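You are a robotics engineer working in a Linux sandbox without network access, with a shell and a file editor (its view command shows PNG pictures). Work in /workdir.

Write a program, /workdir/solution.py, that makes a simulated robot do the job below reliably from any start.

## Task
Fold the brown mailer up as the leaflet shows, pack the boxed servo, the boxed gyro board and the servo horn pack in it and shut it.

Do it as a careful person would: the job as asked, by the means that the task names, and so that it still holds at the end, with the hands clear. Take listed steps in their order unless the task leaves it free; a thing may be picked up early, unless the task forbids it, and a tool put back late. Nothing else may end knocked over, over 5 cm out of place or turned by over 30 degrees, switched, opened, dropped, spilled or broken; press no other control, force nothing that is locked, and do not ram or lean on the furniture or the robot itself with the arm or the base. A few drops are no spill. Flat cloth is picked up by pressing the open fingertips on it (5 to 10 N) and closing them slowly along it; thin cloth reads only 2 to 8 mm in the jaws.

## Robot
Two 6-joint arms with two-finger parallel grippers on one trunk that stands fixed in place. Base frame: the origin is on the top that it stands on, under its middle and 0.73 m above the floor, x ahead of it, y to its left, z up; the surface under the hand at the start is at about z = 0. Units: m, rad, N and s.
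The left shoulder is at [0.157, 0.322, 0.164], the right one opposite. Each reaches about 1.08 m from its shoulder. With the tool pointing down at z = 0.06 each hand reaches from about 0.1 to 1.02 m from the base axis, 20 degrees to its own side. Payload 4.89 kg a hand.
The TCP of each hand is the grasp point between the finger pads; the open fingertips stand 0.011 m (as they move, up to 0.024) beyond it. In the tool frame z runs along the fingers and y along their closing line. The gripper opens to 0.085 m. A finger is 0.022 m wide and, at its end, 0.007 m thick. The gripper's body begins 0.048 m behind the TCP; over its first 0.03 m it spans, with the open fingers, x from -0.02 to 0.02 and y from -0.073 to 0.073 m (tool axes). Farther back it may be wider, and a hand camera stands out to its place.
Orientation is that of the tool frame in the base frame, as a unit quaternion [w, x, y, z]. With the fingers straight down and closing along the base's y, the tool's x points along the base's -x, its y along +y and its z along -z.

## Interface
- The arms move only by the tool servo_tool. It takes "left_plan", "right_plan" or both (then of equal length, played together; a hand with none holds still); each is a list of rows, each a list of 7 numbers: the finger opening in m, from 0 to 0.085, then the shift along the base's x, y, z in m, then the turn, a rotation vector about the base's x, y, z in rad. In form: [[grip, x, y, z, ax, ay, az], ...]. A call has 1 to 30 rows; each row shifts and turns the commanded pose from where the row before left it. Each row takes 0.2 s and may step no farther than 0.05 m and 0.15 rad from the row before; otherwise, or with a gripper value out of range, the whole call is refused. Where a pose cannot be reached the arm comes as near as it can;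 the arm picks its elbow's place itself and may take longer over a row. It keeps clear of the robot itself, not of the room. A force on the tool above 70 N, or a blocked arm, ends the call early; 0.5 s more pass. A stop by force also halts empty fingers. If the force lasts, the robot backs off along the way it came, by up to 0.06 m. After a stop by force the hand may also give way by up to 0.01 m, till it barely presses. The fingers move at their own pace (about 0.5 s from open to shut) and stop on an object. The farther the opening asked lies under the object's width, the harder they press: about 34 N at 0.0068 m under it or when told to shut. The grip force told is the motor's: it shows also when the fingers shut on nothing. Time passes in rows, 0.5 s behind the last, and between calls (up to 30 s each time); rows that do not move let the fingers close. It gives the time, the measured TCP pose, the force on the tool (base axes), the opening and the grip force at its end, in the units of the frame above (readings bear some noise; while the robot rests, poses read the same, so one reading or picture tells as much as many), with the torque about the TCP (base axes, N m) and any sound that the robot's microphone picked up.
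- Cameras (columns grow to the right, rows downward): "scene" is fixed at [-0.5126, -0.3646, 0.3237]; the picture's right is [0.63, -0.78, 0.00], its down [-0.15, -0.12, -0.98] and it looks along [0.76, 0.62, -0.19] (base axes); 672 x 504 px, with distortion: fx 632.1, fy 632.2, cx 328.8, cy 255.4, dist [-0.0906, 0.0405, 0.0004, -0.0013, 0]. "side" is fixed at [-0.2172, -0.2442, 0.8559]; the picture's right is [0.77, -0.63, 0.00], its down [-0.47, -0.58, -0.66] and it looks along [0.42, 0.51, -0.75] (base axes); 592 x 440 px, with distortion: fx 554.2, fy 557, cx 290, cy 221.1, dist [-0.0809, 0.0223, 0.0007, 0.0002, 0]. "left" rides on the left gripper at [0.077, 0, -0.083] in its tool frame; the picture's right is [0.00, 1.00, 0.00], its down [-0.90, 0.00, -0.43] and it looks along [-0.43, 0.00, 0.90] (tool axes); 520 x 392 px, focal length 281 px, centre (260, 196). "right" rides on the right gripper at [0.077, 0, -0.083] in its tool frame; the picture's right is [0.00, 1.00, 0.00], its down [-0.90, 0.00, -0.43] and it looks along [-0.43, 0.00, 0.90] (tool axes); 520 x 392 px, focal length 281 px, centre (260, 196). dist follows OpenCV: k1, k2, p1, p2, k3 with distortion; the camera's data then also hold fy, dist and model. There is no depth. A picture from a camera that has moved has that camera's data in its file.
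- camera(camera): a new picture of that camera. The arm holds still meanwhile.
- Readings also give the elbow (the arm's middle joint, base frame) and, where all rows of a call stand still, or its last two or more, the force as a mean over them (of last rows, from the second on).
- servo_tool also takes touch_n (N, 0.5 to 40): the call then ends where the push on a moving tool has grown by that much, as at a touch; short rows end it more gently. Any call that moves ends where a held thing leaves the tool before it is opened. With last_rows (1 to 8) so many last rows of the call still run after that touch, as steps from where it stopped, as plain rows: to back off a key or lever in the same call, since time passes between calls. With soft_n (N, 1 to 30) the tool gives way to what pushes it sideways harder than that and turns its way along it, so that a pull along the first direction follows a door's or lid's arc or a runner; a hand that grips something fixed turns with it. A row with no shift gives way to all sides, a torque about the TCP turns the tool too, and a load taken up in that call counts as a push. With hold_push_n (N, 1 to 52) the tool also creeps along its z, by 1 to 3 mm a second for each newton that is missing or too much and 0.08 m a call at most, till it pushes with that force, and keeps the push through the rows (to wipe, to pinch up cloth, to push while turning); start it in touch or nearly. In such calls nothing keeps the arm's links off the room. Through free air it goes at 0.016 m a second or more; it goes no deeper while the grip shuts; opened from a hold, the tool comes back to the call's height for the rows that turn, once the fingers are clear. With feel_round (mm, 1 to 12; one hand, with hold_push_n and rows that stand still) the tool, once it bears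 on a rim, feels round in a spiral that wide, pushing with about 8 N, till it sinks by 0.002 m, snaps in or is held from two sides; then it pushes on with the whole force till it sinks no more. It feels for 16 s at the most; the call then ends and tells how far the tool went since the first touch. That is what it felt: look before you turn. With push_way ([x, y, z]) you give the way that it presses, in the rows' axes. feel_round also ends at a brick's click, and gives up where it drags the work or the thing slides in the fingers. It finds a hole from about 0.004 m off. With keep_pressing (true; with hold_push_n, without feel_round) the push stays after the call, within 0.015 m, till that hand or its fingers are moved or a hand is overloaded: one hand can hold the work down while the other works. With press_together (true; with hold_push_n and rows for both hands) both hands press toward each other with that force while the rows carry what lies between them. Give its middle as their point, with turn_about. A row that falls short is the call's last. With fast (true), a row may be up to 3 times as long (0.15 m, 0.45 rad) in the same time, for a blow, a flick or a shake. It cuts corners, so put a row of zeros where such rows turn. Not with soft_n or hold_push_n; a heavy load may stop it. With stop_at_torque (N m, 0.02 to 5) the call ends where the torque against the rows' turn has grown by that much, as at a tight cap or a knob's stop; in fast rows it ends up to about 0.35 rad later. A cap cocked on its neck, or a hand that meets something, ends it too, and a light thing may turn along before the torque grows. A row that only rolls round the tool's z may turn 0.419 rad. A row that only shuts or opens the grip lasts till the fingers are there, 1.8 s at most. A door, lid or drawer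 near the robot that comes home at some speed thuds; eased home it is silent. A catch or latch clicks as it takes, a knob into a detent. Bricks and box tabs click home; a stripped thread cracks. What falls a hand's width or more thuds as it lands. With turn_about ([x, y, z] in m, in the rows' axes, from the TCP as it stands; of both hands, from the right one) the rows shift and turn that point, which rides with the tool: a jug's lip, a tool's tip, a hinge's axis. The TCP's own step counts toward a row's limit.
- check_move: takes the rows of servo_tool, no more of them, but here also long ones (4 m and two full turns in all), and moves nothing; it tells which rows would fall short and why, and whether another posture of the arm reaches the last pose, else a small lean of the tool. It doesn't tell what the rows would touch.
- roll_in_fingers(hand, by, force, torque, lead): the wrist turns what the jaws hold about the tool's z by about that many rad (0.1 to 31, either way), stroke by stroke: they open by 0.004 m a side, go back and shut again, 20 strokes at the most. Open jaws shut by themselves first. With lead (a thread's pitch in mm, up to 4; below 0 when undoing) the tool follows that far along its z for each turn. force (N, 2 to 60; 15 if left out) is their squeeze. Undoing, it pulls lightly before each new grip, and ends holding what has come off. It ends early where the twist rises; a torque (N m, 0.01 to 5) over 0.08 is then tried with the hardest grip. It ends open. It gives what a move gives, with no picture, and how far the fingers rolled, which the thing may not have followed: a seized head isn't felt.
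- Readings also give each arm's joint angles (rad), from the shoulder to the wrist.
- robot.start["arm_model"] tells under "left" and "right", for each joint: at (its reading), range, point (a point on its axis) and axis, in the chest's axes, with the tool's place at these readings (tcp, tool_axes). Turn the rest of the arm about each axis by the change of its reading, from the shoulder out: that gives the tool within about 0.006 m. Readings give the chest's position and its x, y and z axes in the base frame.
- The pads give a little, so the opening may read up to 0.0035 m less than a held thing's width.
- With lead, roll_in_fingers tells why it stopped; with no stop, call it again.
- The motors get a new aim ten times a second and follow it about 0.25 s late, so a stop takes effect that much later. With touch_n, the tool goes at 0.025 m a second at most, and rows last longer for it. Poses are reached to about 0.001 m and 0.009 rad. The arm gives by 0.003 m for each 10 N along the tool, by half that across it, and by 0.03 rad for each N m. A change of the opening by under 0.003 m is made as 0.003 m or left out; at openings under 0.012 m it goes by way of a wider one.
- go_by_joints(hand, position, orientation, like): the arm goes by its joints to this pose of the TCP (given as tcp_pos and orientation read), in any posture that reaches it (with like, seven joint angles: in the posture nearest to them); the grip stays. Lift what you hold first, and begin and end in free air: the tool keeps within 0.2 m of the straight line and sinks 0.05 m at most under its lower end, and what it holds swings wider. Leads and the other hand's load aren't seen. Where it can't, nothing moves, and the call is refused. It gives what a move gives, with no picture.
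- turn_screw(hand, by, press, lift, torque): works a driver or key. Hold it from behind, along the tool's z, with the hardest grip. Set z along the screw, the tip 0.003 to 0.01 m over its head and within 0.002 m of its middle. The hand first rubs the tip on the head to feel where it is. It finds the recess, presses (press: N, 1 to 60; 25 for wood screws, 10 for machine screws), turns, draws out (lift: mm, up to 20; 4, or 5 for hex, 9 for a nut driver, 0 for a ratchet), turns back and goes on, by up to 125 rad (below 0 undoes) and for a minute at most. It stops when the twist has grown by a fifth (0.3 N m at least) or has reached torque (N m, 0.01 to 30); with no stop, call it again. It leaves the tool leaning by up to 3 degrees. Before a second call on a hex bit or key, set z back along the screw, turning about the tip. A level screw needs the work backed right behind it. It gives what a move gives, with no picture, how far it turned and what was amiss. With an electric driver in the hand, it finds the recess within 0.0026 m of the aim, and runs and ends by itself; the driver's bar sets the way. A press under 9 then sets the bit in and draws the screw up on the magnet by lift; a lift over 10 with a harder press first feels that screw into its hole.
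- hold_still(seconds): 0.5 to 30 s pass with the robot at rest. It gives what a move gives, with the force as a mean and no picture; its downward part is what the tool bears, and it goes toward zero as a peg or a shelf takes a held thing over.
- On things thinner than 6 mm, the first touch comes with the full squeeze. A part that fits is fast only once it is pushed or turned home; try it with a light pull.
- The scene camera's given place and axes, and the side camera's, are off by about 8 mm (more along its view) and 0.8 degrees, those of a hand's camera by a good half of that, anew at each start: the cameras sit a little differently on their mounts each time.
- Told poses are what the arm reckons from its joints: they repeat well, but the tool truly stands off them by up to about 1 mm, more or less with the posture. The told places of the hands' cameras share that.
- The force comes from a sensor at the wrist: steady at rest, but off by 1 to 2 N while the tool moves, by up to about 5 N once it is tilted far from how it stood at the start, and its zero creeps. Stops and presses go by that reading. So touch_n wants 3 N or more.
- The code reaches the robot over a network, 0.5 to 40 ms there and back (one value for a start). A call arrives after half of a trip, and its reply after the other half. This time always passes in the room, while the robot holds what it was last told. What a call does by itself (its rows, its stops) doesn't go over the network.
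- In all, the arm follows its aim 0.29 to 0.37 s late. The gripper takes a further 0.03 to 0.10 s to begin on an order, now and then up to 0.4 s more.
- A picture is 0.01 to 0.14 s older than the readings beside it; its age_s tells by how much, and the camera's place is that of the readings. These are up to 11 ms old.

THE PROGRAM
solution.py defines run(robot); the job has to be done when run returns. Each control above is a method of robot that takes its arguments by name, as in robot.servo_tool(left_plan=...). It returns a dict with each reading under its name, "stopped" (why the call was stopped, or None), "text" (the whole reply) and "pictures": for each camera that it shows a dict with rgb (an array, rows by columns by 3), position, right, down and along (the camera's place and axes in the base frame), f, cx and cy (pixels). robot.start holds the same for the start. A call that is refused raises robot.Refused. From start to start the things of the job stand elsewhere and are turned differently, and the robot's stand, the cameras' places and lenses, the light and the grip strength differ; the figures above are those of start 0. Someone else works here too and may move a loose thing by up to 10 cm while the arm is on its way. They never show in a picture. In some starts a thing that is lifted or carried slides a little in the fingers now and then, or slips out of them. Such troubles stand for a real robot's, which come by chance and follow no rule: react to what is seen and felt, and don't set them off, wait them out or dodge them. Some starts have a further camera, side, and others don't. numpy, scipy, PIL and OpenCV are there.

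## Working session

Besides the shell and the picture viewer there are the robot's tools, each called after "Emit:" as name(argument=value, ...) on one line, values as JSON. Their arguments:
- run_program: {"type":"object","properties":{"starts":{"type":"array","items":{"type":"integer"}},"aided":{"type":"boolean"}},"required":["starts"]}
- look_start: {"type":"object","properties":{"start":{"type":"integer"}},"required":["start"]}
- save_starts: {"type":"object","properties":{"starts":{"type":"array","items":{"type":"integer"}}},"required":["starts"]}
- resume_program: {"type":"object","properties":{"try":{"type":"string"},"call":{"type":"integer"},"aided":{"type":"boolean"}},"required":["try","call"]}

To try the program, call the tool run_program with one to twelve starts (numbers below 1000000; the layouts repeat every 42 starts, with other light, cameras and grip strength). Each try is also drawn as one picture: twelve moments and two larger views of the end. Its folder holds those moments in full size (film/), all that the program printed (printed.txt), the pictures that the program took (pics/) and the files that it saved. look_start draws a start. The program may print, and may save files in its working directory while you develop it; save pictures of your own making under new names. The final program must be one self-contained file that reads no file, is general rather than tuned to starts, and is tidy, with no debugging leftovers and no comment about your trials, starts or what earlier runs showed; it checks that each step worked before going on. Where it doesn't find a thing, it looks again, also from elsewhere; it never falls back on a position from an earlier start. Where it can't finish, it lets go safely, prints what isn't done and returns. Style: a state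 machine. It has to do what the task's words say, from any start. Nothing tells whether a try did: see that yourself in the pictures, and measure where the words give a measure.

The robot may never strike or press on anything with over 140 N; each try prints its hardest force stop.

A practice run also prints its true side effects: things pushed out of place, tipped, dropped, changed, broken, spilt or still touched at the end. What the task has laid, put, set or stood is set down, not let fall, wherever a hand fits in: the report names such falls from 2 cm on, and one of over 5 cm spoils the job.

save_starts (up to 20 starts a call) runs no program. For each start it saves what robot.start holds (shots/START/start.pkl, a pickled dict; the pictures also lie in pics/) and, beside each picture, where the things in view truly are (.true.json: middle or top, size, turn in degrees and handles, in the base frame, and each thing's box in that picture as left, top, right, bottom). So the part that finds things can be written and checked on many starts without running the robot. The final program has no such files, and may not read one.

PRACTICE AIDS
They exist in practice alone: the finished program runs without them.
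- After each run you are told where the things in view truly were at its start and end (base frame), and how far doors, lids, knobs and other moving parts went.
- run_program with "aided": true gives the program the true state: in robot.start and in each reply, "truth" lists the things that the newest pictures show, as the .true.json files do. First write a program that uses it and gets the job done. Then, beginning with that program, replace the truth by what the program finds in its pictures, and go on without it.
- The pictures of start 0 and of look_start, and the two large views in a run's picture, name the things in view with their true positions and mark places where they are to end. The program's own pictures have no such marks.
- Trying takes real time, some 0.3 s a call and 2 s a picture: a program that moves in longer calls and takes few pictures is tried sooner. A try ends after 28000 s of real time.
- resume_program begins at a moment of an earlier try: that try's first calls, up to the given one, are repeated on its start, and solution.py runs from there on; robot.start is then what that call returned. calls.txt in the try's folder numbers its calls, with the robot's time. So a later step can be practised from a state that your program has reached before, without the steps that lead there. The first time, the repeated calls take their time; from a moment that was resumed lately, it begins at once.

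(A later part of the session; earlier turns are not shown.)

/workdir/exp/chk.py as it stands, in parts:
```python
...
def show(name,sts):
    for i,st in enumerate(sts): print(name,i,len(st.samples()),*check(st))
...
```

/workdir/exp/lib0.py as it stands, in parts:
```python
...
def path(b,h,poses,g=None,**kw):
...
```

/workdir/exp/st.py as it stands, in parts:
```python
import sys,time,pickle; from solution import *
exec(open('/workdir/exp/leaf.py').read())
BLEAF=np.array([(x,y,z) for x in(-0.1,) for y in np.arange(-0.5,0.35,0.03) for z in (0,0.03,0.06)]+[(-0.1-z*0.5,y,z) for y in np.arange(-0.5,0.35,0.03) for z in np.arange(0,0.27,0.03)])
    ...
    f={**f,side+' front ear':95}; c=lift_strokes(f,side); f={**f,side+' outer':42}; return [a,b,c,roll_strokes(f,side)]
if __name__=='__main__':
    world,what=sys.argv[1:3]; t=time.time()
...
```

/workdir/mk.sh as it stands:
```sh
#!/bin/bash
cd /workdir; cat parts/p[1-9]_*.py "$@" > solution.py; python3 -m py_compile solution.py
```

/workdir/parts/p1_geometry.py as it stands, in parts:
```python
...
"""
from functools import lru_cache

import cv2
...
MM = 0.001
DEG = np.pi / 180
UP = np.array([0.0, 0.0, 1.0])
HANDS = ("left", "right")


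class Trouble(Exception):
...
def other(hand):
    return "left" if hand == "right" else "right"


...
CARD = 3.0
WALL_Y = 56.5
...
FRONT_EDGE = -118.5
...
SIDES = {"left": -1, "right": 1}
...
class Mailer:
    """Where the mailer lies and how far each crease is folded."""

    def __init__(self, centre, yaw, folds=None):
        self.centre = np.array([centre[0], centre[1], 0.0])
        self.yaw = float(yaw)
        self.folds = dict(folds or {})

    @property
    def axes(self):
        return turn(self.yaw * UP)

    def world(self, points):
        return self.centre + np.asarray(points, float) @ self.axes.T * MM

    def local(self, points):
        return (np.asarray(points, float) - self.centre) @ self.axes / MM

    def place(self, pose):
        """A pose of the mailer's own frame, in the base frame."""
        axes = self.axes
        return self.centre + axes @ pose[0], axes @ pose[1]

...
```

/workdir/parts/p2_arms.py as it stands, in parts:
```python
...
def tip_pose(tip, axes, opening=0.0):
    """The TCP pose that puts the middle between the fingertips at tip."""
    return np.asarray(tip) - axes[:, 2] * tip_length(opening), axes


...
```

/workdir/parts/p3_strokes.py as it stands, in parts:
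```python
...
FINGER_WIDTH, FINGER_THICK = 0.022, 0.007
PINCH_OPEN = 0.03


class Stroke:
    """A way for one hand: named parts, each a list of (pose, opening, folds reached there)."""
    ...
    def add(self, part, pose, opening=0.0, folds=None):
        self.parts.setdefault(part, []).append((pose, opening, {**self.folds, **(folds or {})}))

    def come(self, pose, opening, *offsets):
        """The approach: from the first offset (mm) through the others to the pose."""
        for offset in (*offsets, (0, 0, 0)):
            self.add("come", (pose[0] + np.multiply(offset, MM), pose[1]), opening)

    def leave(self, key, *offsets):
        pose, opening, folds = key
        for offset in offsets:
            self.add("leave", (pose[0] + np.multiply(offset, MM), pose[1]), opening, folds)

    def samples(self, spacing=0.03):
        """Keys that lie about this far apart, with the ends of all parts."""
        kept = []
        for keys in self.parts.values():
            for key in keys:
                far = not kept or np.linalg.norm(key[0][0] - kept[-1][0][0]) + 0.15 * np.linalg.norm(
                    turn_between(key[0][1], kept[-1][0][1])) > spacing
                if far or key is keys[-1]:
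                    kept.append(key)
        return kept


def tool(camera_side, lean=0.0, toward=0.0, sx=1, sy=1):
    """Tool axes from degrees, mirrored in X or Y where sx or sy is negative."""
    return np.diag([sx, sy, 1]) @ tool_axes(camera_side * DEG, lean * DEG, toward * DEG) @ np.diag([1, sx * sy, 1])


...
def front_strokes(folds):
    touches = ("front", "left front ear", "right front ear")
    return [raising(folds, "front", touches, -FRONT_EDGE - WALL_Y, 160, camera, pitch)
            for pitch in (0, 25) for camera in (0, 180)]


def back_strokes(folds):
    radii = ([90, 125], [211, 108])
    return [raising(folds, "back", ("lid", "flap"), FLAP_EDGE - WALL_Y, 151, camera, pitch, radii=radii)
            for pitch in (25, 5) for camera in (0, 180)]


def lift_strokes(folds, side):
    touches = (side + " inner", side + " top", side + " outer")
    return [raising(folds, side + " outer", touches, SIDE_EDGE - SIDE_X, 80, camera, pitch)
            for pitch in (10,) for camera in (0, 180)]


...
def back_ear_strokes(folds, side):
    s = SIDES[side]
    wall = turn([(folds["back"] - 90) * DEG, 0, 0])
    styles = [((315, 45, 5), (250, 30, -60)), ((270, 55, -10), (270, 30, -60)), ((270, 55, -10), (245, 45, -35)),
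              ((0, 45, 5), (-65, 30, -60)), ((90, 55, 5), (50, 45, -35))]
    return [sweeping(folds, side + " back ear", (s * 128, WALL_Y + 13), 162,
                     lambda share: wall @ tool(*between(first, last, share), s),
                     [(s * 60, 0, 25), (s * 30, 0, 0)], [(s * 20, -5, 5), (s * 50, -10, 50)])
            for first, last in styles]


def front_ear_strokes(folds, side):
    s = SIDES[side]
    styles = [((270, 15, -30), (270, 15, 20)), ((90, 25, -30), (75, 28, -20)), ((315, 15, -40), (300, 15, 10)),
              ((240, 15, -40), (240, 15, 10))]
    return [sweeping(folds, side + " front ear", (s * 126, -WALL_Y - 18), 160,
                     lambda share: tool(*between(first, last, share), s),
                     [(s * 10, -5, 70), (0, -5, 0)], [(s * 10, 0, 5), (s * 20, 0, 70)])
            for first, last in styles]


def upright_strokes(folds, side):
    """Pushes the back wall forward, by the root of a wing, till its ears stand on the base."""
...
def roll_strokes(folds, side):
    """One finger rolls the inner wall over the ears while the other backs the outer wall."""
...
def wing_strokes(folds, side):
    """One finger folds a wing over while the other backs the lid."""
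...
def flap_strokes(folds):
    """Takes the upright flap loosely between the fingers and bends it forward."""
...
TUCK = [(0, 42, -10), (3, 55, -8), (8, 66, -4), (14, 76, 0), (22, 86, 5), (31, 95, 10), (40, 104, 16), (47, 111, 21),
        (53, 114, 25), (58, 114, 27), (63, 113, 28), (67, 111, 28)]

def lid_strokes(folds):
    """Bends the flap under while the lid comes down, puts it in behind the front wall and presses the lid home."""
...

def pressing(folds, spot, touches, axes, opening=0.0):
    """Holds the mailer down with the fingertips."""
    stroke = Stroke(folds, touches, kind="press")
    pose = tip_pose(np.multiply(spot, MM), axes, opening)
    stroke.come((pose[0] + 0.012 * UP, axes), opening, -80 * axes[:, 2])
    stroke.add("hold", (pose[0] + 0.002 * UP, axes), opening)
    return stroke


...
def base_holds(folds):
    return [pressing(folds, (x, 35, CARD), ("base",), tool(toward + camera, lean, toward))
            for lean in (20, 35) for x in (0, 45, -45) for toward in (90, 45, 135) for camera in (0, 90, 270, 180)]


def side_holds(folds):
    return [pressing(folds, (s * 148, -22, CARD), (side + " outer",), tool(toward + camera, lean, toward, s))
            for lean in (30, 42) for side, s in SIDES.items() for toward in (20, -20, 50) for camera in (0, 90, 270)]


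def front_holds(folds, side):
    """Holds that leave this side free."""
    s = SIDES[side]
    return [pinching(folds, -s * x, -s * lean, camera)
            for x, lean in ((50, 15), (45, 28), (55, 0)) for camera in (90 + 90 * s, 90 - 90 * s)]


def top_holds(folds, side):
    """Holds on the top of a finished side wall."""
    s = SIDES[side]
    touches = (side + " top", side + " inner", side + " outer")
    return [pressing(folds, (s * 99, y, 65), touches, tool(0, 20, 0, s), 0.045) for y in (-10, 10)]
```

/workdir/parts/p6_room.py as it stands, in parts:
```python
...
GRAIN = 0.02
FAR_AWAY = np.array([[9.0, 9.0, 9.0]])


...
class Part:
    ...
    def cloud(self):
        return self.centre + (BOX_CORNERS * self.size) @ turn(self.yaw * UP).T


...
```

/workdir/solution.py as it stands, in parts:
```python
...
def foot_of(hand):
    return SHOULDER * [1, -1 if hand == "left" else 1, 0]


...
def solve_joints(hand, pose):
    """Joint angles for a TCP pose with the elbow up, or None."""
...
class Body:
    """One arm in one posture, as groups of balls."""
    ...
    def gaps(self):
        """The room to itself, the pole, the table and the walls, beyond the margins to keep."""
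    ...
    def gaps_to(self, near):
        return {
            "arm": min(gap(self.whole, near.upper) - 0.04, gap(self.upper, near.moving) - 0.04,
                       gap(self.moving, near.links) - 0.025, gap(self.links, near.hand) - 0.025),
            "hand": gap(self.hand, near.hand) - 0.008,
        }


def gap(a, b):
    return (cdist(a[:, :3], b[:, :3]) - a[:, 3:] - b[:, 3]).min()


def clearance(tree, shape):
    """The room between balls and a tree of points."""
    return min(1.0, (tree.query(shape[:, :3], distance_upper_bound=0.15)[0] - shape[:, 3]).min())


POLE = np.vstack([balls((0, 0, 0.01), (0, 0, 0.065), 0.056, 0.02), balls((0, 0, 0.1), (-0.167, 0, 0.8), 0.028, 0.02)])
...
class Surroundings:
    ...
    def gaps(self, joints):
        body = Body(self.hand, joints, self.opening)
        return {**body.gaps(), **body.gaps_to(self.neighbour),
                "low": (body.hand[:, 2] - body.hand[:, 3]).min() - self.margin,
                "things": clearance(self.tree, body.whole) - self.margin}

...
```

```bash
cd /workdir; cat > parts/p4_fit.py <<'E'


# ---------------------------------------------------------------- fitting strokes to the arms

AMPLE_ROOM = 0.016


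def upstanding(cloud):
    return np.vstack([cloud[cloud[:, 2] > 0.008], FAR_AWAY])


@lru_cache(maxsize=1000)
def card_tree(folds, without):
    return cKDTree(upstanding(Mailer((0, 0), 0, folds).cloud(without)))


def card_room(mailer, folds, shape, without=()):
    """The room between balls and the panels that stand up."""
    placed = np.column_stack([mailer.local(shape[:, :3]) * MM, shape[:, 3]])
    return clearance(card_tree(tuple((name, round(angle)) for name, angle in folds.items()), without), placed)


def bodies_along(hand, stroke, mailer, things, least):
    """The arm's smallest room along a stroke and its (body, folds) there, or no bodies if that is under least."""
    chain = []
    for pose, opening, folds in stroke.samples:
        joints = solve_joints(hand, mailer.place(pose))
        if joints is None or (chain and np.abs(joints - chain[-1][0]).max() > 0.9):
            return -1.0, []
        chain.append((joints, opening, folds))
    room, bodies = AMPLE_ROOM, []
    for joints, opening, folds in chain:
        body = Body(hand, joints, opening)
        room = min(room, *body.gaps().values(), clearance(things, body.whole) - 0.012,
                   card_room(mailer, folds, body.links) - 0.012)
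        if room < least:
            return -1.0, []
        bodies.append((body, folds))
    return room, bodies


def shared_room(mailer, hold, holder, worker, least):
    """The smallest room of a holding arm while the other one goes through its bodies."""
    room = AMPLE_ROOM
    for neighbour, folds in worker[len(worker) // 2:] + worker[:len(worker) // 2]:
        room = min(room, *holder.gaps_to(neighbour).values(), card_room(mailer, folds, holder.links) - 0.012,
                   card_room(mailer, folds, holder.hand, hold.touches) + 0.008)
        if room < least:
            return -1.0
    return room


Fit = namedtuple("Fit", "room hand stroke hold")


def best_fit(mailer, strokes, holds, things, least=0.002, hands=HANDS):
    """The hand, stroke and hold with the most room at this place of the mailer, or None; earlier ones win a tie."""
    best = None
    for hand in hands:
        holders = {}
        for stroke in strokes:
            own, worker = bodies_along(hand, stroke, mailer, things, least)
            if worker and not holds:
                best, least = Fit(own, hand, stroke, None), own + 0.002
            for hold in holds if worker else ():
                if hold not in holders:
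                    holders[hold] = bodies_along(other(hand), hold, mailer, things, least)
                room, bodies = holders[hold]
                if min(room, own) >= least:
                    room = min(room, own, shared_room(mailer, hold, bodies[-1][0], worker, least))
                    if room >= least:
                        best, least = Fit(room, hand, stroke, hold), room + 0.002
            if least > AMPLE_ROOM:
                return best
    return best
E
python3 - <<'E'
s=open('/workdir/parts/p1_geometry.py').read()
s=s.replace("from functools import lru_cache\n","from collections import namedtuple\nfrom functools import cached_property, lru_cache\n")
s=s.replace('HANDS = ("left", "right")\n','HANDS = ("left", "right")\nFAR_AWAY = np.array([[9.0, 9.0, 9.0]])\n')
s=s.replace('''    @property
    def axes(self):''','''    @cached_property
    def axes(self):''')
open('/workdir/parts/p1_geometry.py','w').write(s)
s=open('/workdir/parts/p6_room.py').read()
s=s.replace("FAR_AWAY = np.array([[9.0, 9.0, 9.0]])\n","")
open('/workdir/parts/p6_room.py','w').write(s)
s=open('/workdir/parts/p3_strokes.py').read()
s=s.replace('''    def samples(self, spacing=0.03):
        """Keys that lie about this far apart, with the ends of all parts."""''','''    @cached_property
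    def samples(self):
        """Keys that lie about 3 cm apart, with the ends of all parts."""''').replace("> spacing","> 0.03")
s=s.replace("-FRONT_EDGE - WALL_Y, 160, camera, pitch)\n            for pitch in (0, 25) for camera in (0, 180)]","-FRONT_EDGE - WALL_Y, FRONT_TOP, camera, pitch)\n            for pitch in (0, 25) for camera in (0, 180)]")
s=s.replace("PINCH_OPEN = 0.03\n","PINCH_OPEN = 0.03\nFRONT_TOP = 160\n")
open('/workdir/parts/p3_strokes.py','w').write(s)
E
./mk.sh; grep -h -B1 -A8 "front" runs/029_start23/printed.txt | cut -c1-170 | head -24; ls runs | tail -22 | tr '\n' ' '; cd exp; cat > fm.py <<'E'
# arms-only feasibility maps
import sys,time,pickle; sys.path[:0]=['/workdir','/workdir/exp']
from solution import *
from multiprocessing import Pool
T=cKDTree(FAR_AWAY)
def allf(*names): return {s+' '+n:90 for s in SIDES for n in names}
def ops_for(what):
    if what=='front': f={}; return [(f,front_strokes(f),base_holds(f))]
    if what=='back': f={'front':88}; return [(f,back_strokes(f),side_holds(f))]
    f={'front':90,'back':85}
    if what.endswith('ears'):
        s=what.split('_')[0]; g={**f,s+' back ear':95}
        return [(f,back_ear_strokes(f,s),front_holds(f,s)),(g,front_ear_strokes(g,s),front_holds(g,s))]
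    f.update(allf('back ear','front ear'))
    if what.endswith('side'):
        s=what.split('_')[0]; g={**f,s+' outer':40}
        return [(g,roll_strokes(g,s),front_holds(g,s)),(f,lift_strokes(f,s),front_holds(f,s)),(g,upright_strokes(g,s),front_holds(g,s))]
    f.update(allf('outer','top','inner'),back=90)
    if what.endswith('wing'): s=what.split('_')[0]; return [(f,wing_strokes(f,s),front_holds(f,s))]
    f.update(allf('wing')); H=top_holds(f,'left')+top_holds(f,'right')
    if what=='lid': return [(f,flap_strokes(f),H),(f,lid_strokes(f),H)]
def stands_ok(m):
    up=upstanding(m.cloud())
    return gap(np.column_stack([up,np.zeros(len(up))]),POLE)>0.015 and all(np.linalg.norm(up[:,:2]-foot_of(h)[:2],axis=1).min()>0.1 for h in HANDS)
def one(a):
    x,y,yaw=a; out=[]
    for f,st,ho in OPS:
        m=Mailer((x,y),yaw*DEG,f)
        b=best_fit(m,st,ho,T,0.003) if stands_ok(m) else None
        if b is None: return a,None
        out.append((b.room,b.hand,st.index(b.stroke),ho.index(b.hold)))
    return a,out
if __name__=='__main__':
  for what in sys.argv[1:]:
    OPS=ops_for(what)
    xs=np.arange(0.1,0.51,0.05).round(2); ys=np.arange(-0.5,0.31,0.1).round(2); yaws=range(0,360,20); t=time.time()
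    R=dict(Pool(2).map(one,[(x,y,yaw) for x in xs for y in ys for yaw in yaws],chunksize=8))
    pickle.dump(R,open(f'/tmp/fm_{what}.pkl','wb')); print(what,time.time()-t)
    print('x\\y  '+' '.join(f'{y:<18.2f}' for y in ys[::-1]))
    for x in xs[::-1]:
        print(f'{x:.2f} '+'|'.join(''.join('.' if r is None else (r[0][1][0].upper() if min(q[0] for q in r)>0.011 else r[0][1][0]) for r in [R[x,y,yaw] for yaw in yaws]) for y in ys[::-1]),flush=True)
E
export OMP_NUM_THREADS=1 OPENBLAS_NUM_THREADS=1; timeout 570 python3 fm.py front back
```

```text
SEE  ([0.192, -0.042, 0.002], -144.0) 0 back=143.7 front=86.8 LBE=-16.6 LFE=-15.1 lid=11.4 RFE=-15.1
  start r tip [  0.  -22.3  53.5] F [0.3 4.2 1.8] Fo [ 5.3 -5.2 33.2] w 0.0501 t 156.7 
  held r tip [  0.1 -22.8  53.6] F [1.  2.9 2.2] Fo [ 4.2 -4.2 32.6] w 0.0501 t 187.5 
  held r tip [ -0.  -23.   53.7] F [0.6 2.2 2.5] Fo [ 3.7 -2.3 35.4] w 0.0501 t 218.0 
  held r tip [ -0.1 -22.7  53.8] F [0.  2.1 2.3] Fo [ 3.4 -2.1 34.9] w 0.0501 t 248.5 
SEE  ([0.192, -0.041, 0.002], -144.0) 0 back=143.8 LBE=-17.3 LFE=-15.0 lid=10.8 RFE=-15.0
SEE after 96 s ([0.192, -0.041, 0.002], -144.0) 0 back=84.9 LBE=-6.5 LFE=-15.0 lid=2.5 RBE=-6.5
  145 r tip [ 4.1 26.1 29.6] F [-1.4  5.9  5.1] Fo [ 2.9 -2.1 34.7] w 0.0508 t 264.2 
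SEE  ([0.192, -0.04, 0.002], -144.0) 0 back=141.7 front=86.7 LBE=-10.9 LFE=-14.9 lid=2.2 RBE=-10.9
  150 r tip [ 3.2 19.3 27.4] F [-1.6  7.5  4.2] Fo [ 4.8 -2.4 35.5] w 0.0512 t 265.4 
SEE  ([0.188, -0.037, 0.002], -146.0) 0 back=143.6 LBE=-15.9 LFE=-14.9 lid=2.2 RBE=-15.9
  155 r tip [ 3.5 11.  26.6] F [-1.6  8.1  3.7] Fo [ 6.7 -3.5 36.3] w 0.0512 t 266.6 
SEE  ([0.182, -0.031, 0.002], -149.0) 0 back=144.3 LBE=-17.8 LFE=-14.9 lid=2.1 RBE=-17.8 RFE=-10.9
  160 r tip [ 3.   3.9 25.5] F [0.4 9.4 6. ] Fo [ 5.9 -4.7 36. ] w 0.0516 t 267.7 
SEE  ([0.179, -0.028, 0.002], -151.0) 0 back=145.7 LBE=-20.6 LFE=-14.9 lid=2.0 RBE=-20.6
  165 r tip [ 2.3 -1.4 24.5] F [ 1.  10.4  9.2] Fo [ 5.4 -5.  36. ] w 0.0516 t 268.9 
SEE  ([0.177, -0.025, 0.002], -152.0) 0 back=147.4 LBE=-24.6 LFE=-14.9 RBE=-24.6 RFE=4.8
031_start23 032_start23 033_start23 034_start23 035_start23 036_start23 037_start23 038_start23 039_start23 040_start23 041_start23 042_start23 043_start23 044_start19 044_start31 044_start32 044_start47 045_start19 045_start31 045_start32 045_start47 046_start25 front 155.87867546081543
x\y  0.30               0.20               0.10               -0.00              -0.10              -0.20              -0.30              -0.40              -0.50             
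0.50 RR......LLLL..rRRR|RR......LLLL.LRRRR|RR......LLLLLLRRRR|RR......LLLLLLLRRR|RR......LLLLLLLRRR|RR......LLLLLLR.RR|RR......LLLLLl..RR|RR......LLLLL...RR|RR.......LLL...RRR
0.45 RRR....LLLL....RRR|RRL....LLLL..rLLRR|RRL....LLLLLLLLLRR|RRL....LLLLLLLLLRR|RRR....LLLLLLLLLRR|RRR....LLLLLLL...R|RRR....LLLLLL....R|RRR....LLLLL....RR|RRR......LL....RRR
0.40 RRRL..LLLL.....rLR|RRRL..LLLL....LLLR|RRLL..LLLLL..LLLLR|RRLL..LLLLLLLLLLRR|RLLR..LLLLLLLLL..R|RRRR..LLLLLLLL....|RRRR..LLLLLLl....R|RRRR...LLLL......R|RRRR....LL......RR
0.35 RRRrlLLLL.......LR|RRRLLLLLLl....rLLR|RRLLLLLLLL...LLLLR|RRLLLLLLLLLLLLLLRR|RRLLLLLLLLLLLLL...|RRRLLLLLLLLLLl....|RRRRRrlLLLLL......|RRRR..LLLL........|RRR....LL.......rR
0.30 RRR..LLL........lL|RRRRLLLLr......LLR|RRRRLLLLL....RLLLR|RRLLLLLLLL..LLRL..|.RLLLLLLLLLLLRL...|.RRLLLLLLLLLL.....|.RRRL..LLLL.......|.RR...............|RR.....l.........R
0.25 .....Rl..........L|RR.lRLLl.......LLL|RRRRLLLLL....Ll.LR|rRRLLLLLLl..L..R..|.RRLLLLLLLLL.rR...|..RLLLl.LLLL......|..RRL.............|..................|..................
0.20 .....r............|R..RRLR........LlR|RRRRLLLL.....l...R|.RRLLLLLL.........|..RLLLLLLLL...r...|..lLLLL..LLr......|....L.............|..................|..................
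0.15 ..................|...RRRR........l..|R.RRRRL...........|.rRRRLLLl.........|..RLLLLL.L........|...LLLL...........|..................|..................|..................
0.10 ..................|...RRR............|.rRRrRR...........|..Rr..lL..........|...LLlLLl.........|...lLLL...........|..................|..................|..................
back 52.402095556259155
x\y  0.30               0.20               0.10               -0.00              -0.10              -0.20              -0.30              -0.40              -0.50             
0.50 .L....LR.L........|LL...LRrRL........|LL...LRRRL........|LL..LL..RR........|LLLLL...RR........|LLlLR...RR........|L.LR...rR.........|..L....R..........|......RR..........
0.45 .L....LL.LL.......|L....LL..LL.......|L....LL.RLR......L|L...LR..lRR......L|LL.LR...rRR......L|L..L....RR.......L|..Rr....R........L|..L....R.........R|..................
0.40 ......LLr.L.......|.....l.rrLL.......|L........LL......l|L........LR......L|L........Rr......L|Lll..............L|.lR..............L|..................|..................
0.35 ......lLrrRL....Ll|.....l.RRRLL....Ll|.........LLR....Ll|L........RLR....LL|L........rrR....LL|LLL.......rR....LL|llR.......rR....LL|l..........R....Ll|...........R.....l
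0.30 ........rRRL....LL|.....l...RRL....LL|....l....rRL....LL|..........RL....LL|l.........RR....LL|L.........RR....LL|Ll........RR....LL|lr..............L.|...........R......
0.25 ..........RLL....l|.....L...RRRL..LLl|....L.....RRR..LL.|..........RRR..LLL|..........RRR..LLL|L.........RRR..LLL|..........r....RLL|...............l..|............R.....
0.20 ..........RR......|.....L....RRlLLLL.|....L.....RRRLLLL.|...L.......RRRLLL.|.....R.....RRRLLLL|....R......RRRRrLL|................LL|..................|..................
0.15 ..................|.....L....R....l..|....l.....R..LLLl.|............RRLL..|.....r.....RRRR..L|....R.......r....L|..................|..................|..................
0.10 ..................|..........rr......|...L...........LR.|..................|...........LR.....|................ll|..................|..................|..................
```

```bash
cd /workdir; python3 - <<'E'
s=open('/workdir/parts/p3_strokes.py').read()
s=s.replace('''def pressing(folds''','''def packing_strokes(folds, width, x, end):
    """Sets a part down in the mailer at x, with its length along Y, and pushes it along to end."""
    strokes = []
    for lean in (8, 0):
        axes = tool(270, lean, 270)
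        stroke = Stroke(folds, (), lean=lean)
        stroke.come(tip_pose(np.array([x, -4, CARD + GRIP_HEIGHT]) * MM, axes, width), width, (0, -5, 95), (0, 0, 12))
        stroke.leave((stroke.parts["come"][-1][0], width + 0.005, folds), (0, 0, 0), (0, 0, 25), (0, -5, 85))
        if end != x:
            behind = np.sign(x - end) * (width / 2 + FINGER_THICK) / MM
            for place, high in ((x + 1.25 * behind, 45), (x + 1.25 * behind, 9), (end + behind, 9), (x + behind, 9), (x + behind, 95)):
                stroke.add("push", tip_pose(np.array([place, 0, high]) * MM, axes))
        strokes.append(stroke)
    return strokes


def pressing(folds''')
s=s.replace("FRONT_TOP = 160\n","FRONT_TOP = 160\nGRIP_HEIGHT = 6.0\n")
s=s.replace('''styles = [((270, 15, -30), (270, 15, 20)), ((90, 25, -30), (75, 28, -20)), ((315, 15, -40), (300, 15, 10)),
              ((240, 15, -40), (240, 15, 10))]''','''styles = [((270, 15, -30), (270, 15, 20)), ((315, 15, -40), (300, 15, 10)), ((240, 15, -40), (240, 15, 10))]''')
s=s.replace("(63, 113, 28), (67, 111, 28)]","(62, 113, 28)]")
open('/workdir/parts/p3_strokes.py','w').write(s)
s=open('/workdir/exp/fm.py').read()
s=s.replace("    if what.endswith('wing')","    if what.startswith('pack'): return [(f,packing_strokes(f,0.038,26,50),[]),(f,packing_strokes(f,0.038,-26,-50),[])]\n    if what.endswith('wing')")
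s=s.replace("T,0.003)","T,0.003,HH)").replace("    OPS=ops_for(what)","    OPS=ops_for(what); HH=(what[5:],) if what.startswith('pack') else HANDS")
open('/workdir/exp/fm.py','w').write(s)
E
./mk.sh; cd exp; export OMP_NUM_THREADS=1 OPENBLAS_NUM_THREADS=1; timeout 570 python3 fm.py left_ears left_side left_wing lid pack_left | cut -c1-180; python3 - <<'E'
import sys; sys.path[:0]=['/workdir','/workdir/exp']
from chk import *
f={s+' '+n:90 for s in SIDES for n in ('back ear','front ear','outer','top','inner')}; f.update(front=90,back=89)
for w,x,e in ((0.036,26,52),(0.038,-26,-51),(0.042,1,1)): show('pack',packing_strokes(f,w,x,e))
E
```

```text
left_ears 22.155004262924194
x\y  0.30               0.20               0.10               -0.00              -0.10              -0.20              -0.30              -0.40              -0.50             
0.50 ...RR.........L...|...RR.........L...|l..RR.........LLR.|R...r.........LLR.|r...R.........LLLL|....R.........LLLL|...RR.........LLL.|..............LL..|..............L...
0.45 ...RR........l....|..rRR........L....|..RRr........LL...|.RR..........LLLR.|R...R........LLLlL|....R........LLLLr|....r........LLL..|...Rr........Ll...|....r........L....
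0.40 ...RRRr......L....|...RRRR......L....|..Rr.RR......L....|.r...RR......LL...|.....Rr......LLL.L|.....rr......LLLL.|....rrR......LL...|....rRR......L....|....R.............
0.35 ....RRRr..........|...RRRRR....L.....|.....RRr....L.....|.....RRr....LL....|.....Rrr....LLL..l|.....rrR....LLLLl.|.....rRR....ll....|....rRR...........|...rR.............
0.30 ....RRRR..........|....RRRRr.........|...r.RRrr...l.....|......Rrr...Ll....|......rrr...LLL...|......rRr...LLLl..|.....rRr..........|....r.............|...R..............
0.25 ....R.............|....rrR...........|......RRr..L......|......Rrr..LL.....|......rrR..LLL....|......rRR..L......|..................|..................|..................
0.20 ..................|..................|......RRrrR.......|......R..R.L......|.......rRLLLLL....|.......R..L.......|..................|..................|..................
0.15 ..................|..................|......RRr.........|..................|...........lL.....|.......r.LL.......|..................|..................|..................
0.10 ..................|..................|..................|..................|............l.....|.........LL.......|..................|..................|..................
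left_side 22.845245122909546
x\y  0.30               0.20               0.10               -0.00              -0.10              -0.20              -0.30              -0.40              -0.50             
0.50 ...rRr........LL..|...rRr........LL..|...RR.........Ll..|...RR.........LLL.|r..r..........LLL.|..............LLL.|.....r........LLL.|....Rr........LL..|.....r............
0.45 ...RRR........L...|..RRRR........L...|lRRRR.........L...|RR..R.........L..L|R.............LLLL|..............LLLl|.....R........LL..|....RR........L...|....RR............
0.40 ...RRR.......LL...|..RRRR.......Ll...|.RRRR........LL...|LR..R........LL..L|R.....R......LLLLL|......R......LLLLr|.....Rr......LLL..|.....Rr......L....|....RRr......l....
0.35 ...RrR............|..RRRR......LL....|..R.RR......LL....|.R.....R....LL....|R.....RR....LLL.L.|......RR....LLLLlR|......RR....lll...|.....RR...........|....RR............
0.30 ...r.RR...........|...RRR..r.........|.....R..r.lLL.....|.......Rr.lLLL....|.......Lr.lLLL....|.......Rr.lLLLLL.r|......r...........|..................|..................
0.25 ....r.............|....RR............|.....R..RRRLL.....|.......RRRLLLl....|.......RRRLLLL....|.......RRlLL......|..................|..................|..................
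0.20 ..................|.....R............|.....R..RRrl......|.........llLl.....|........rllLLL....|..........L.......|..................|..................|..................
0.15 ..................|..................|........R.........|..................|...........lL.....|.........lL.......|..................|..................|..................
0.10 ..................|..................|..................|..................|..................|.........lL.......|..................|..................|..................
left_wing 8.416635751724243
x\y  0.30               0.20               0.10               -0.00              -0.10              -0.20              -0.30              -0.40              -0.50             
0.50 ..LRRR........LLL.|.lRRRR........LL..|.LRRRR........LL..|LLR.RR........LLl.|LR..RR........LLLL|R...RR........LLLL|....RR........LLLL|....RR........LLL.|..............LL..
0.45 ..LRRRR......lLL..|..LRRRR......lLL..|.LRRRRR......lLL..|LLR.rRR......lLL..|LR...RR......lLLLL|R....RR......lLLLL|.....RR......lLLLL|....RR.......lLLL.|....r.........LL..
0.40 ..L.RRR......LLL..|..LRRRR......LL...|.lRRRRR......LL...|L.r..RR......LL...|.R...RR......LLL.L|R....RR......LLLLL|.....RR......LLLLr|....RRr......LLL..|....r........LLl..
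0.35 ..L.RRRR......L...|.l.RRRRR.....LL...|...R.RRR.....LL...|.....rRR.....LL...|.r....RR.....LLl.L|r.....R......LLLL.|......R......lLLl.|.....RR......lL...|.............L....
0.30 ..l..RRR..........|.L.rRRRR.....L....|...R.RRR....LL....|..r...RR....LLl...|......RR....LLL...|r.....rR....LLLLL.|......R........L..|..................|..................
0.25 ..................|.L..RRRr..........|L.....RRR..LLL....|......rRR..LLL....|.......RR..LLLL...|.......Rr..Ll...L.|.................r|..................|..................
0.20 ..l...............|.L...R............|L.....RRRRllL.....|.......R.LLLLL....|.......rRlLLLL....|..........L.......|.................R|..................|..................
0.15 ..................|.L................|......rRR.........|..................|........R..lLL....|r........LL.......|..................|..................|..................
0.10 ..................|..........R.......|........R........L|..................|..r.........L.....|.........LL.......|..................|..................|..................
lid 39.94254422187805
x\y  0.30               0.20               0.10               -0.00              -0.10              -0.20              -0.30              -0.40              -0.50             
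0.50 ...........LLLLL..|.L.........LLLLR..|LL.......RLLLLLRRR|Lr......lLLLLLRRRR|L.......RLLLLLRRRR|........L...LLRRR.|............RRRRR.|............RRRR..|.............RR...
0.45 ..L...lL......LL..|RLL...lL...LLLLRRR|LLRr..lLRRLLLLRRRR|LLRr..lLRLLLLLRRRR|LLRr..lLLLLLLLRRLR|..Rr...LLLLLLRRRR.|..Rr...R....RR....|...r........R.....|...r..............
0.40 ..LLLLLLl......R..|RLLLLLLLL.....LR.L|RLLLLLLLLRLLLLRRRL|LLLRRLLLLLLLLLRRRR|LLLRRRLLLLLLLLRRLR|.RRRRRLLLLR.LR....|.rRRRRLR....L.....|..RRRRR....r......|...RRR............
0.35 L..LLLLLL......l.L|RLLLLLLLLl....L..L|RLLLLLLLLLLLLLlRLL|LLLLLLLLLLLLLLRRLR|LLRLLLLLLLLRLlRRLR|rRRRLLLLLLR..R....|.RRRRRL..RR.r.....|..RRR.............|....r.............
0.30 L...l.lLl........L|.LLLLLLLL.....l.LL|RLLLLLLLLR...Lr.LR|RLLLLLLLLLLLLlrRLR|LLRRLLLLLLLR.lR...|.RRRRLLLL.RR.r....|.rRr.r...RR.......|..rR..............|..................
0.25 ..................|.....LLL........LL|RRLLLLLLL....l..LR|RLLLLLLLLLLLLlrRLR|.LRRRLLLLLLR..r...|..RRR.....RR......|..................|..................|..................
0.20 ..................|r....LL........lLl|RRRLLLLLR....l..LR|RLLLRLLLLLLLL..RLR|.LRRRRLLLLLR..r...|...RR....lrRr.....|..................|..................|..................
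0.15 ..................|..................|.RRRLLL.R........R|...LRLL.....L..R..|.L.RRRLLL.L.......|..................|..................|..................|..................
0.10 ..................|..................|......L..........r|..................|...R......l.......|..................|..................|..................|..................multiprocessing.pool.RemoteTraceback: 
"""
Traceback (most recent call last):
  File "/workdir/exp/fm.py", line 32, in one
    out.append((b.room,b.hand,st.index(b.stroke),ho.index(b.hold)))
                                                 ~~~~~~~~^^^^^^^^
ValueError: None is not in list
"""

The above exception was the direct cause of the following exception:

Traceback (most recent call last):
  File "/workdir/exp/fm.py", line 38, in <module>
    R=dict(Pool(2).map(one,[(x,y,yaw) for x in xs for y in ys for yaw in yaws],chunksize=8))
           ~~~~~~~~~~~^^^^^^^^^^^^^^^^^^^^^^^^^^^^^^^^^^^^^^^^^^^^^^^^^^^^^^^^^^^^^^^^^^^^^
ValueError: None is not in list
Traceback (most recent call last):
  File "<stdin>", line 4, in <module>
  File "/workdir/exp/chk.py", line 20, in show
    for i,st in enumerate(sts): print(name,i,len(st.samples()),*check(st))
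                                                 ~~~~~~~~~~^^
TypeError: 'list' object is not callable
```

```bash
cd /workdir; for r in 036 038; do echo "== $r"; sed -n '/^def run/,$p' runs/${r}_start23/solution.py | cut -c1-260; done; cut -c1-200 runs/038_start23/printed.txt | head -30; sed -n '/^def run/,$p' runs/039_start23/solution.py | cut -c1-260
```

```text
== 036
def run(robot):
    d = Dev(robot, {'left outer': 39, 'left top': 2, 'left inner': 2, 'left back ear': 92}); d.see(cams=('left', 'right', 'side', 'scene')); a = d.arms; side = 'left'; h = 'left'; O = ('back', 'left')
    a.grip['right'] = 0.0; a.grip[h] = 0.05; f = d.m.folds
    st = roll_strokes(f, side)[0]
    def look(tag): d.rep(h, tag); d.see('', (h, 'side'), False, O)
    for i, j in ((0, 3), (3, 5), (5, 7), (7, 9)):
        d.part(h, st, 'shut', 0.005, sl=slice(i, j)); look(f'shut {j}')
    for w in (0.0, 0.03):
        a.set_grip(h, w, 3); look(f'w{w}')
    a.shift(h, 0.075 * UP); a.set_grip(h, 0.0, 3); look('up')
    a.follow(h, [tip_pose(d.m.world([-88, 0, 75]), d.m.tool(270), 0.0)], 0.01); a.shift(h, -0.02 * UP, 0.002, touch_n=4); look('touch')
    a.stand(h, 8, hold_push_n=20); look('pressed')
    a.shift(h, 0.03 * UP, 0.005); look('up')
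== 038
def run(robot):
    d = Dev(robot, {'left outer': 90, 'left top': 90, 'left inner': 90, 'left back ear': 90}); d.see(cams=('left', 'right', 'side', 'scene')); a = d.arms
    side = h = 'right'; s = 1; O = ('back', side); a.grip = {'left': 0.0, 'right': 0.03}
    def look(tag): d.rep(h, tag); d.see('', (h, 'side'), False, O)
    out = d.m.axes @ [s, 0, 0]
    a.shift(h, 0.015 * out, 0.003, touch_n=4); look('touch')
    a.stand(h, 4, hold_push_n=8, push_way=list(map(float, out))); look('push')
    for k in range(3):
        a.shift(h, -0.003 * UP, 0.001, hold_push_n=8, push_way=list(map(float, out))); look(f'down {k}')
    a.shift(h, -0.008 * out); look('off')
    a.shift(h, 0.075 * UP); a.set_grip(h, 0.0, 3)
    a.follow(h, [tip_pose(d.m.world([s * 88, 0, 75]), d.m.tool(270), 0.0)], 0.01); a.shift(h, -0.02 * UP, 0.002, touch_n=4); look('touch')
    a.stand(h, 8, hold_push_n=18); look('pressed')
    a.shift(h, 0.06 * UP, 0.01); d.see('', (h, 'side', 'scene'))
    f = d.m.folds; h = 'right'; st = wing_strokes(f, 'right')[0]; O = ('wing', 'lid', 'back')
    d.come(h, st); d.folding(h, st, (5, 12, 17), O)
    d.release(); d.aside('left'); d.aside('right'); d.carry((0.3, 0), 270)
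    f = d.m.folds; h = 'left'; _, st, hold = d.choose(wing_strokes(f, 'left'), front_holds(f, 'left'), [h])
    d.hold(other(h), hold); d.come(h, st); d.folding(h, st, (5, 12, 17), O); d.release(); d.aside('left'); d.aside('right')
SEE  ([0.279, 0.09, 0.002], -80.0) 0 back=89.1 front=90.0 LFE=89.5 LI=86.4 LO=89.6 LT=93.0 RBE=89.5 RFE=89.5 RI=109.3 RO=89.9 RT=69.4
  touch r tip [101.6  -3.3  17.3] F [ 0.9 -0.9 -0.1] Fo [ 0.   0.1 -0.3] w 0.0304 t 629.9 ["stopped in row 5 (right hand): the force on the tool changed by as much as was asked; the commanded pose now
SEE  ([0.279, 0.088, 0.002], -80.0) 0 back=89.1 RFE=89.5 RI=109.4 RO=89.9 RT=69.3
  push r tip [104.6  -3.1  17.6] F [-5.5 -2.2  0.7] Fo [6.2 1.4 0.2] w 0.0308 t 631.5 
SEE  ([0.28, 0.086, 0.002], -80.0) 0 back=89.1 RFE=89.5 RI=109.4 RO=89.9 RT=69.3
  down 0 r tip [104.3  -3.3  16.2] F [-6.2 -2.9  4.5] Fo [6.9 1.5 0.3] w 0.0312 t 633.0 
SEE  ([0.28, 0.086, 0.002], -80.0) 0 back=89.1 RFE=89.5 RI=109.5 RO=89.9 RT=69.3
  down 1 r tip [104.7  -3.2  13.5] F [-6.6 -1.3  6.4] Fo [7.4 1.4 0.1] w 0.0312 t 634.6 
SEE  ([0.28, 0.086, 0.002], -81.0) 0 back=89.1 RFE=89.5 RI=109.6 RO=89.9 RT=69.3
  down 2 r tip [104.6  -3.   11. ] F [-8.7 -2.3  8.3] Fo [ 8.   1.  -0.2] w 0.0312 t 636.1 
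SEE  ([0.28, 0.086, 0.002], -81.0) 0 back=89.1 RFE=89.5 RI=109.6 RO=89.9 RT=69.3
  off r tip [99.3 -3.5  6.8] F [ 1.3 -1.  -0.1] Fo [ 0.2 -0.3 -0.2] w 0.0304 t 637.1 
SEE  ([0.279, 0.088, 0.002], -80.0) 0 back=89.1 RFE=89.5 RI=109.6 RO=89.9 RT=69.2
  touch r tip [91.1 -1.  67.8] F [ 0.9 -0.9  1. ] Fo [-0.1  0.  -0.2] w 0.0 t 642.8 ["stopped in row 4 (right hand): the force on the tool changed by as much as was asked; the commanded pose now lies 
SEE  ([0.279, 0.088, 0.002], -80.0) 0 LBE=89.5 RFE=89.5 RI=109.4 RO=89.9 RT=69.4
  pressed r tip [90.2 -0.7 67.3] F [ 3.7 -4.9 18.8] Fo [-0.7 -0.2  0. ] w 0.0 t 645.1 
SEE  ([0.279, 0.088, 0.002], -80.0) 0 LBE=89.5 RFE=89.8 RI=109.5 RO=90.3 RT=69.2
SEE  ([0.279, 0.088, 0.002], -80.0) 0 front=89.9 LBE=89.5 LFE=89.5 LI=86.4 LO=89.6 LT=92.9 RI=109.2 RO=89.9 RT=69.4
  fold 5 r tip [127.8  69.2 118.4] F [ 4.4  1.5 -1.8] Fo [-2.1 -2.1 -0.1] w 0.0497 t 659.0 
SEE  ([0.279, 0.088, 0.003], -81.0) 2 back=90.1 lid=6.9 RW=14.8
  fold 12 r tip [ 96.1  47.  118.1] F [ 4.3  0.1 -2.6] Fo [-2.3 -0.5  0.1] w 0.0497 t 661.1 
SEE  ([0.28, 0.089, 0.003], -80.0) 2 lid=3.6 RBE=89.8 RW=78.5
  fold 17 r tip [ 70.   41.3 117.9] F [ 4.4 -0.9 -2.4] Fo [-1.9 -0.1 -0.1] w 0.036 t 663.7 
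SEE  ([0.28, 0.089, 0.002], -80.0) 1 lid=2.0 RBE=89.8 RW=123.1
  fold None r tip [ 57.1  48.9 118.5] F [ 4.2 -1.  -2.1] Fo [-1.7  0.2  0.4] w 0.0204 t 665.3 
SEE  ([0.28, 0.089, 0.002], -79.0) 0 RBE=89.8 RW=149.6
SEE left ([0.279, 0.088, 0.002], -80.0) 0 back=90.2 front=89.8 LFE=89.5 LI=86.6 LO=89.6 LT=92.8 RI=65.1 RT=52.8 RW=88.0
Traceback (most recent call last):
def run(robot):
    d = Dev(robot, {'left outer': 90, 'left top': 90, 'left inner': 90, 'left back ear': 90}); d.see(cams=('left', 'right', 'side', 'scene')); a = d.arms
    side = h = 'right'; s = 1; O = ('back', side); a.grip = {'left': 0.0, 'right': 0.03}
    def look(tag): d.rep(h, tag); d.see('', (h, 'side'), False, O)
    a.shift(h, 0.003 * UP); a.set_grip(h, 0.007, 3); look('light')
    for k in range(4):
        a.shift(h, -0.003 * UP, 0.001); look(f'down {k}')
    a.set_grip(h, 0.03, 3); look('open')
    a.shift(h, 0.075 * UP); a.set_grip(h, 0.0, 3)
    a.follow(h, [tip_pose(d.m.world([s * 88, 0, 75]), d.m.tool(270), 0.0)], 0.01); a.shift(h, -0.02 * UP, 0.002, touch_n=4); look('touch')
    a.stand(h, 8, hold_push_n=18); look('pressed')
    a.shift(h, 0.06 * UP, 0.01); d.see('', (h, 'side', 'scene'))
    if d.m.folds['right top'] < 80: return
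    f = d.m.folds; h = 'right'; st = wing_strokes(f, 'right')[0]; O = ('wing', 'lid', 'back')
    d.come(h, st); d.folding(h, st, (5, 12, 17), O)
    a.set_grip('left', 0.03); a.shift('left', 0.07 * UP); d.aside('left'); d.aside('right'); d.carry((0.3, 0), 270)
    f = d.m.folds; h = 'left'; _, st, hold = d.choose(wing_strokes(f, 'left'), front_holds(f, 'left'), [h])
    d.hold(other(h), hold); d.come(h, st); d.folding(h, st, (5, 12, 17), O); d.release(); d.aside('left'); d.aside('right')
```

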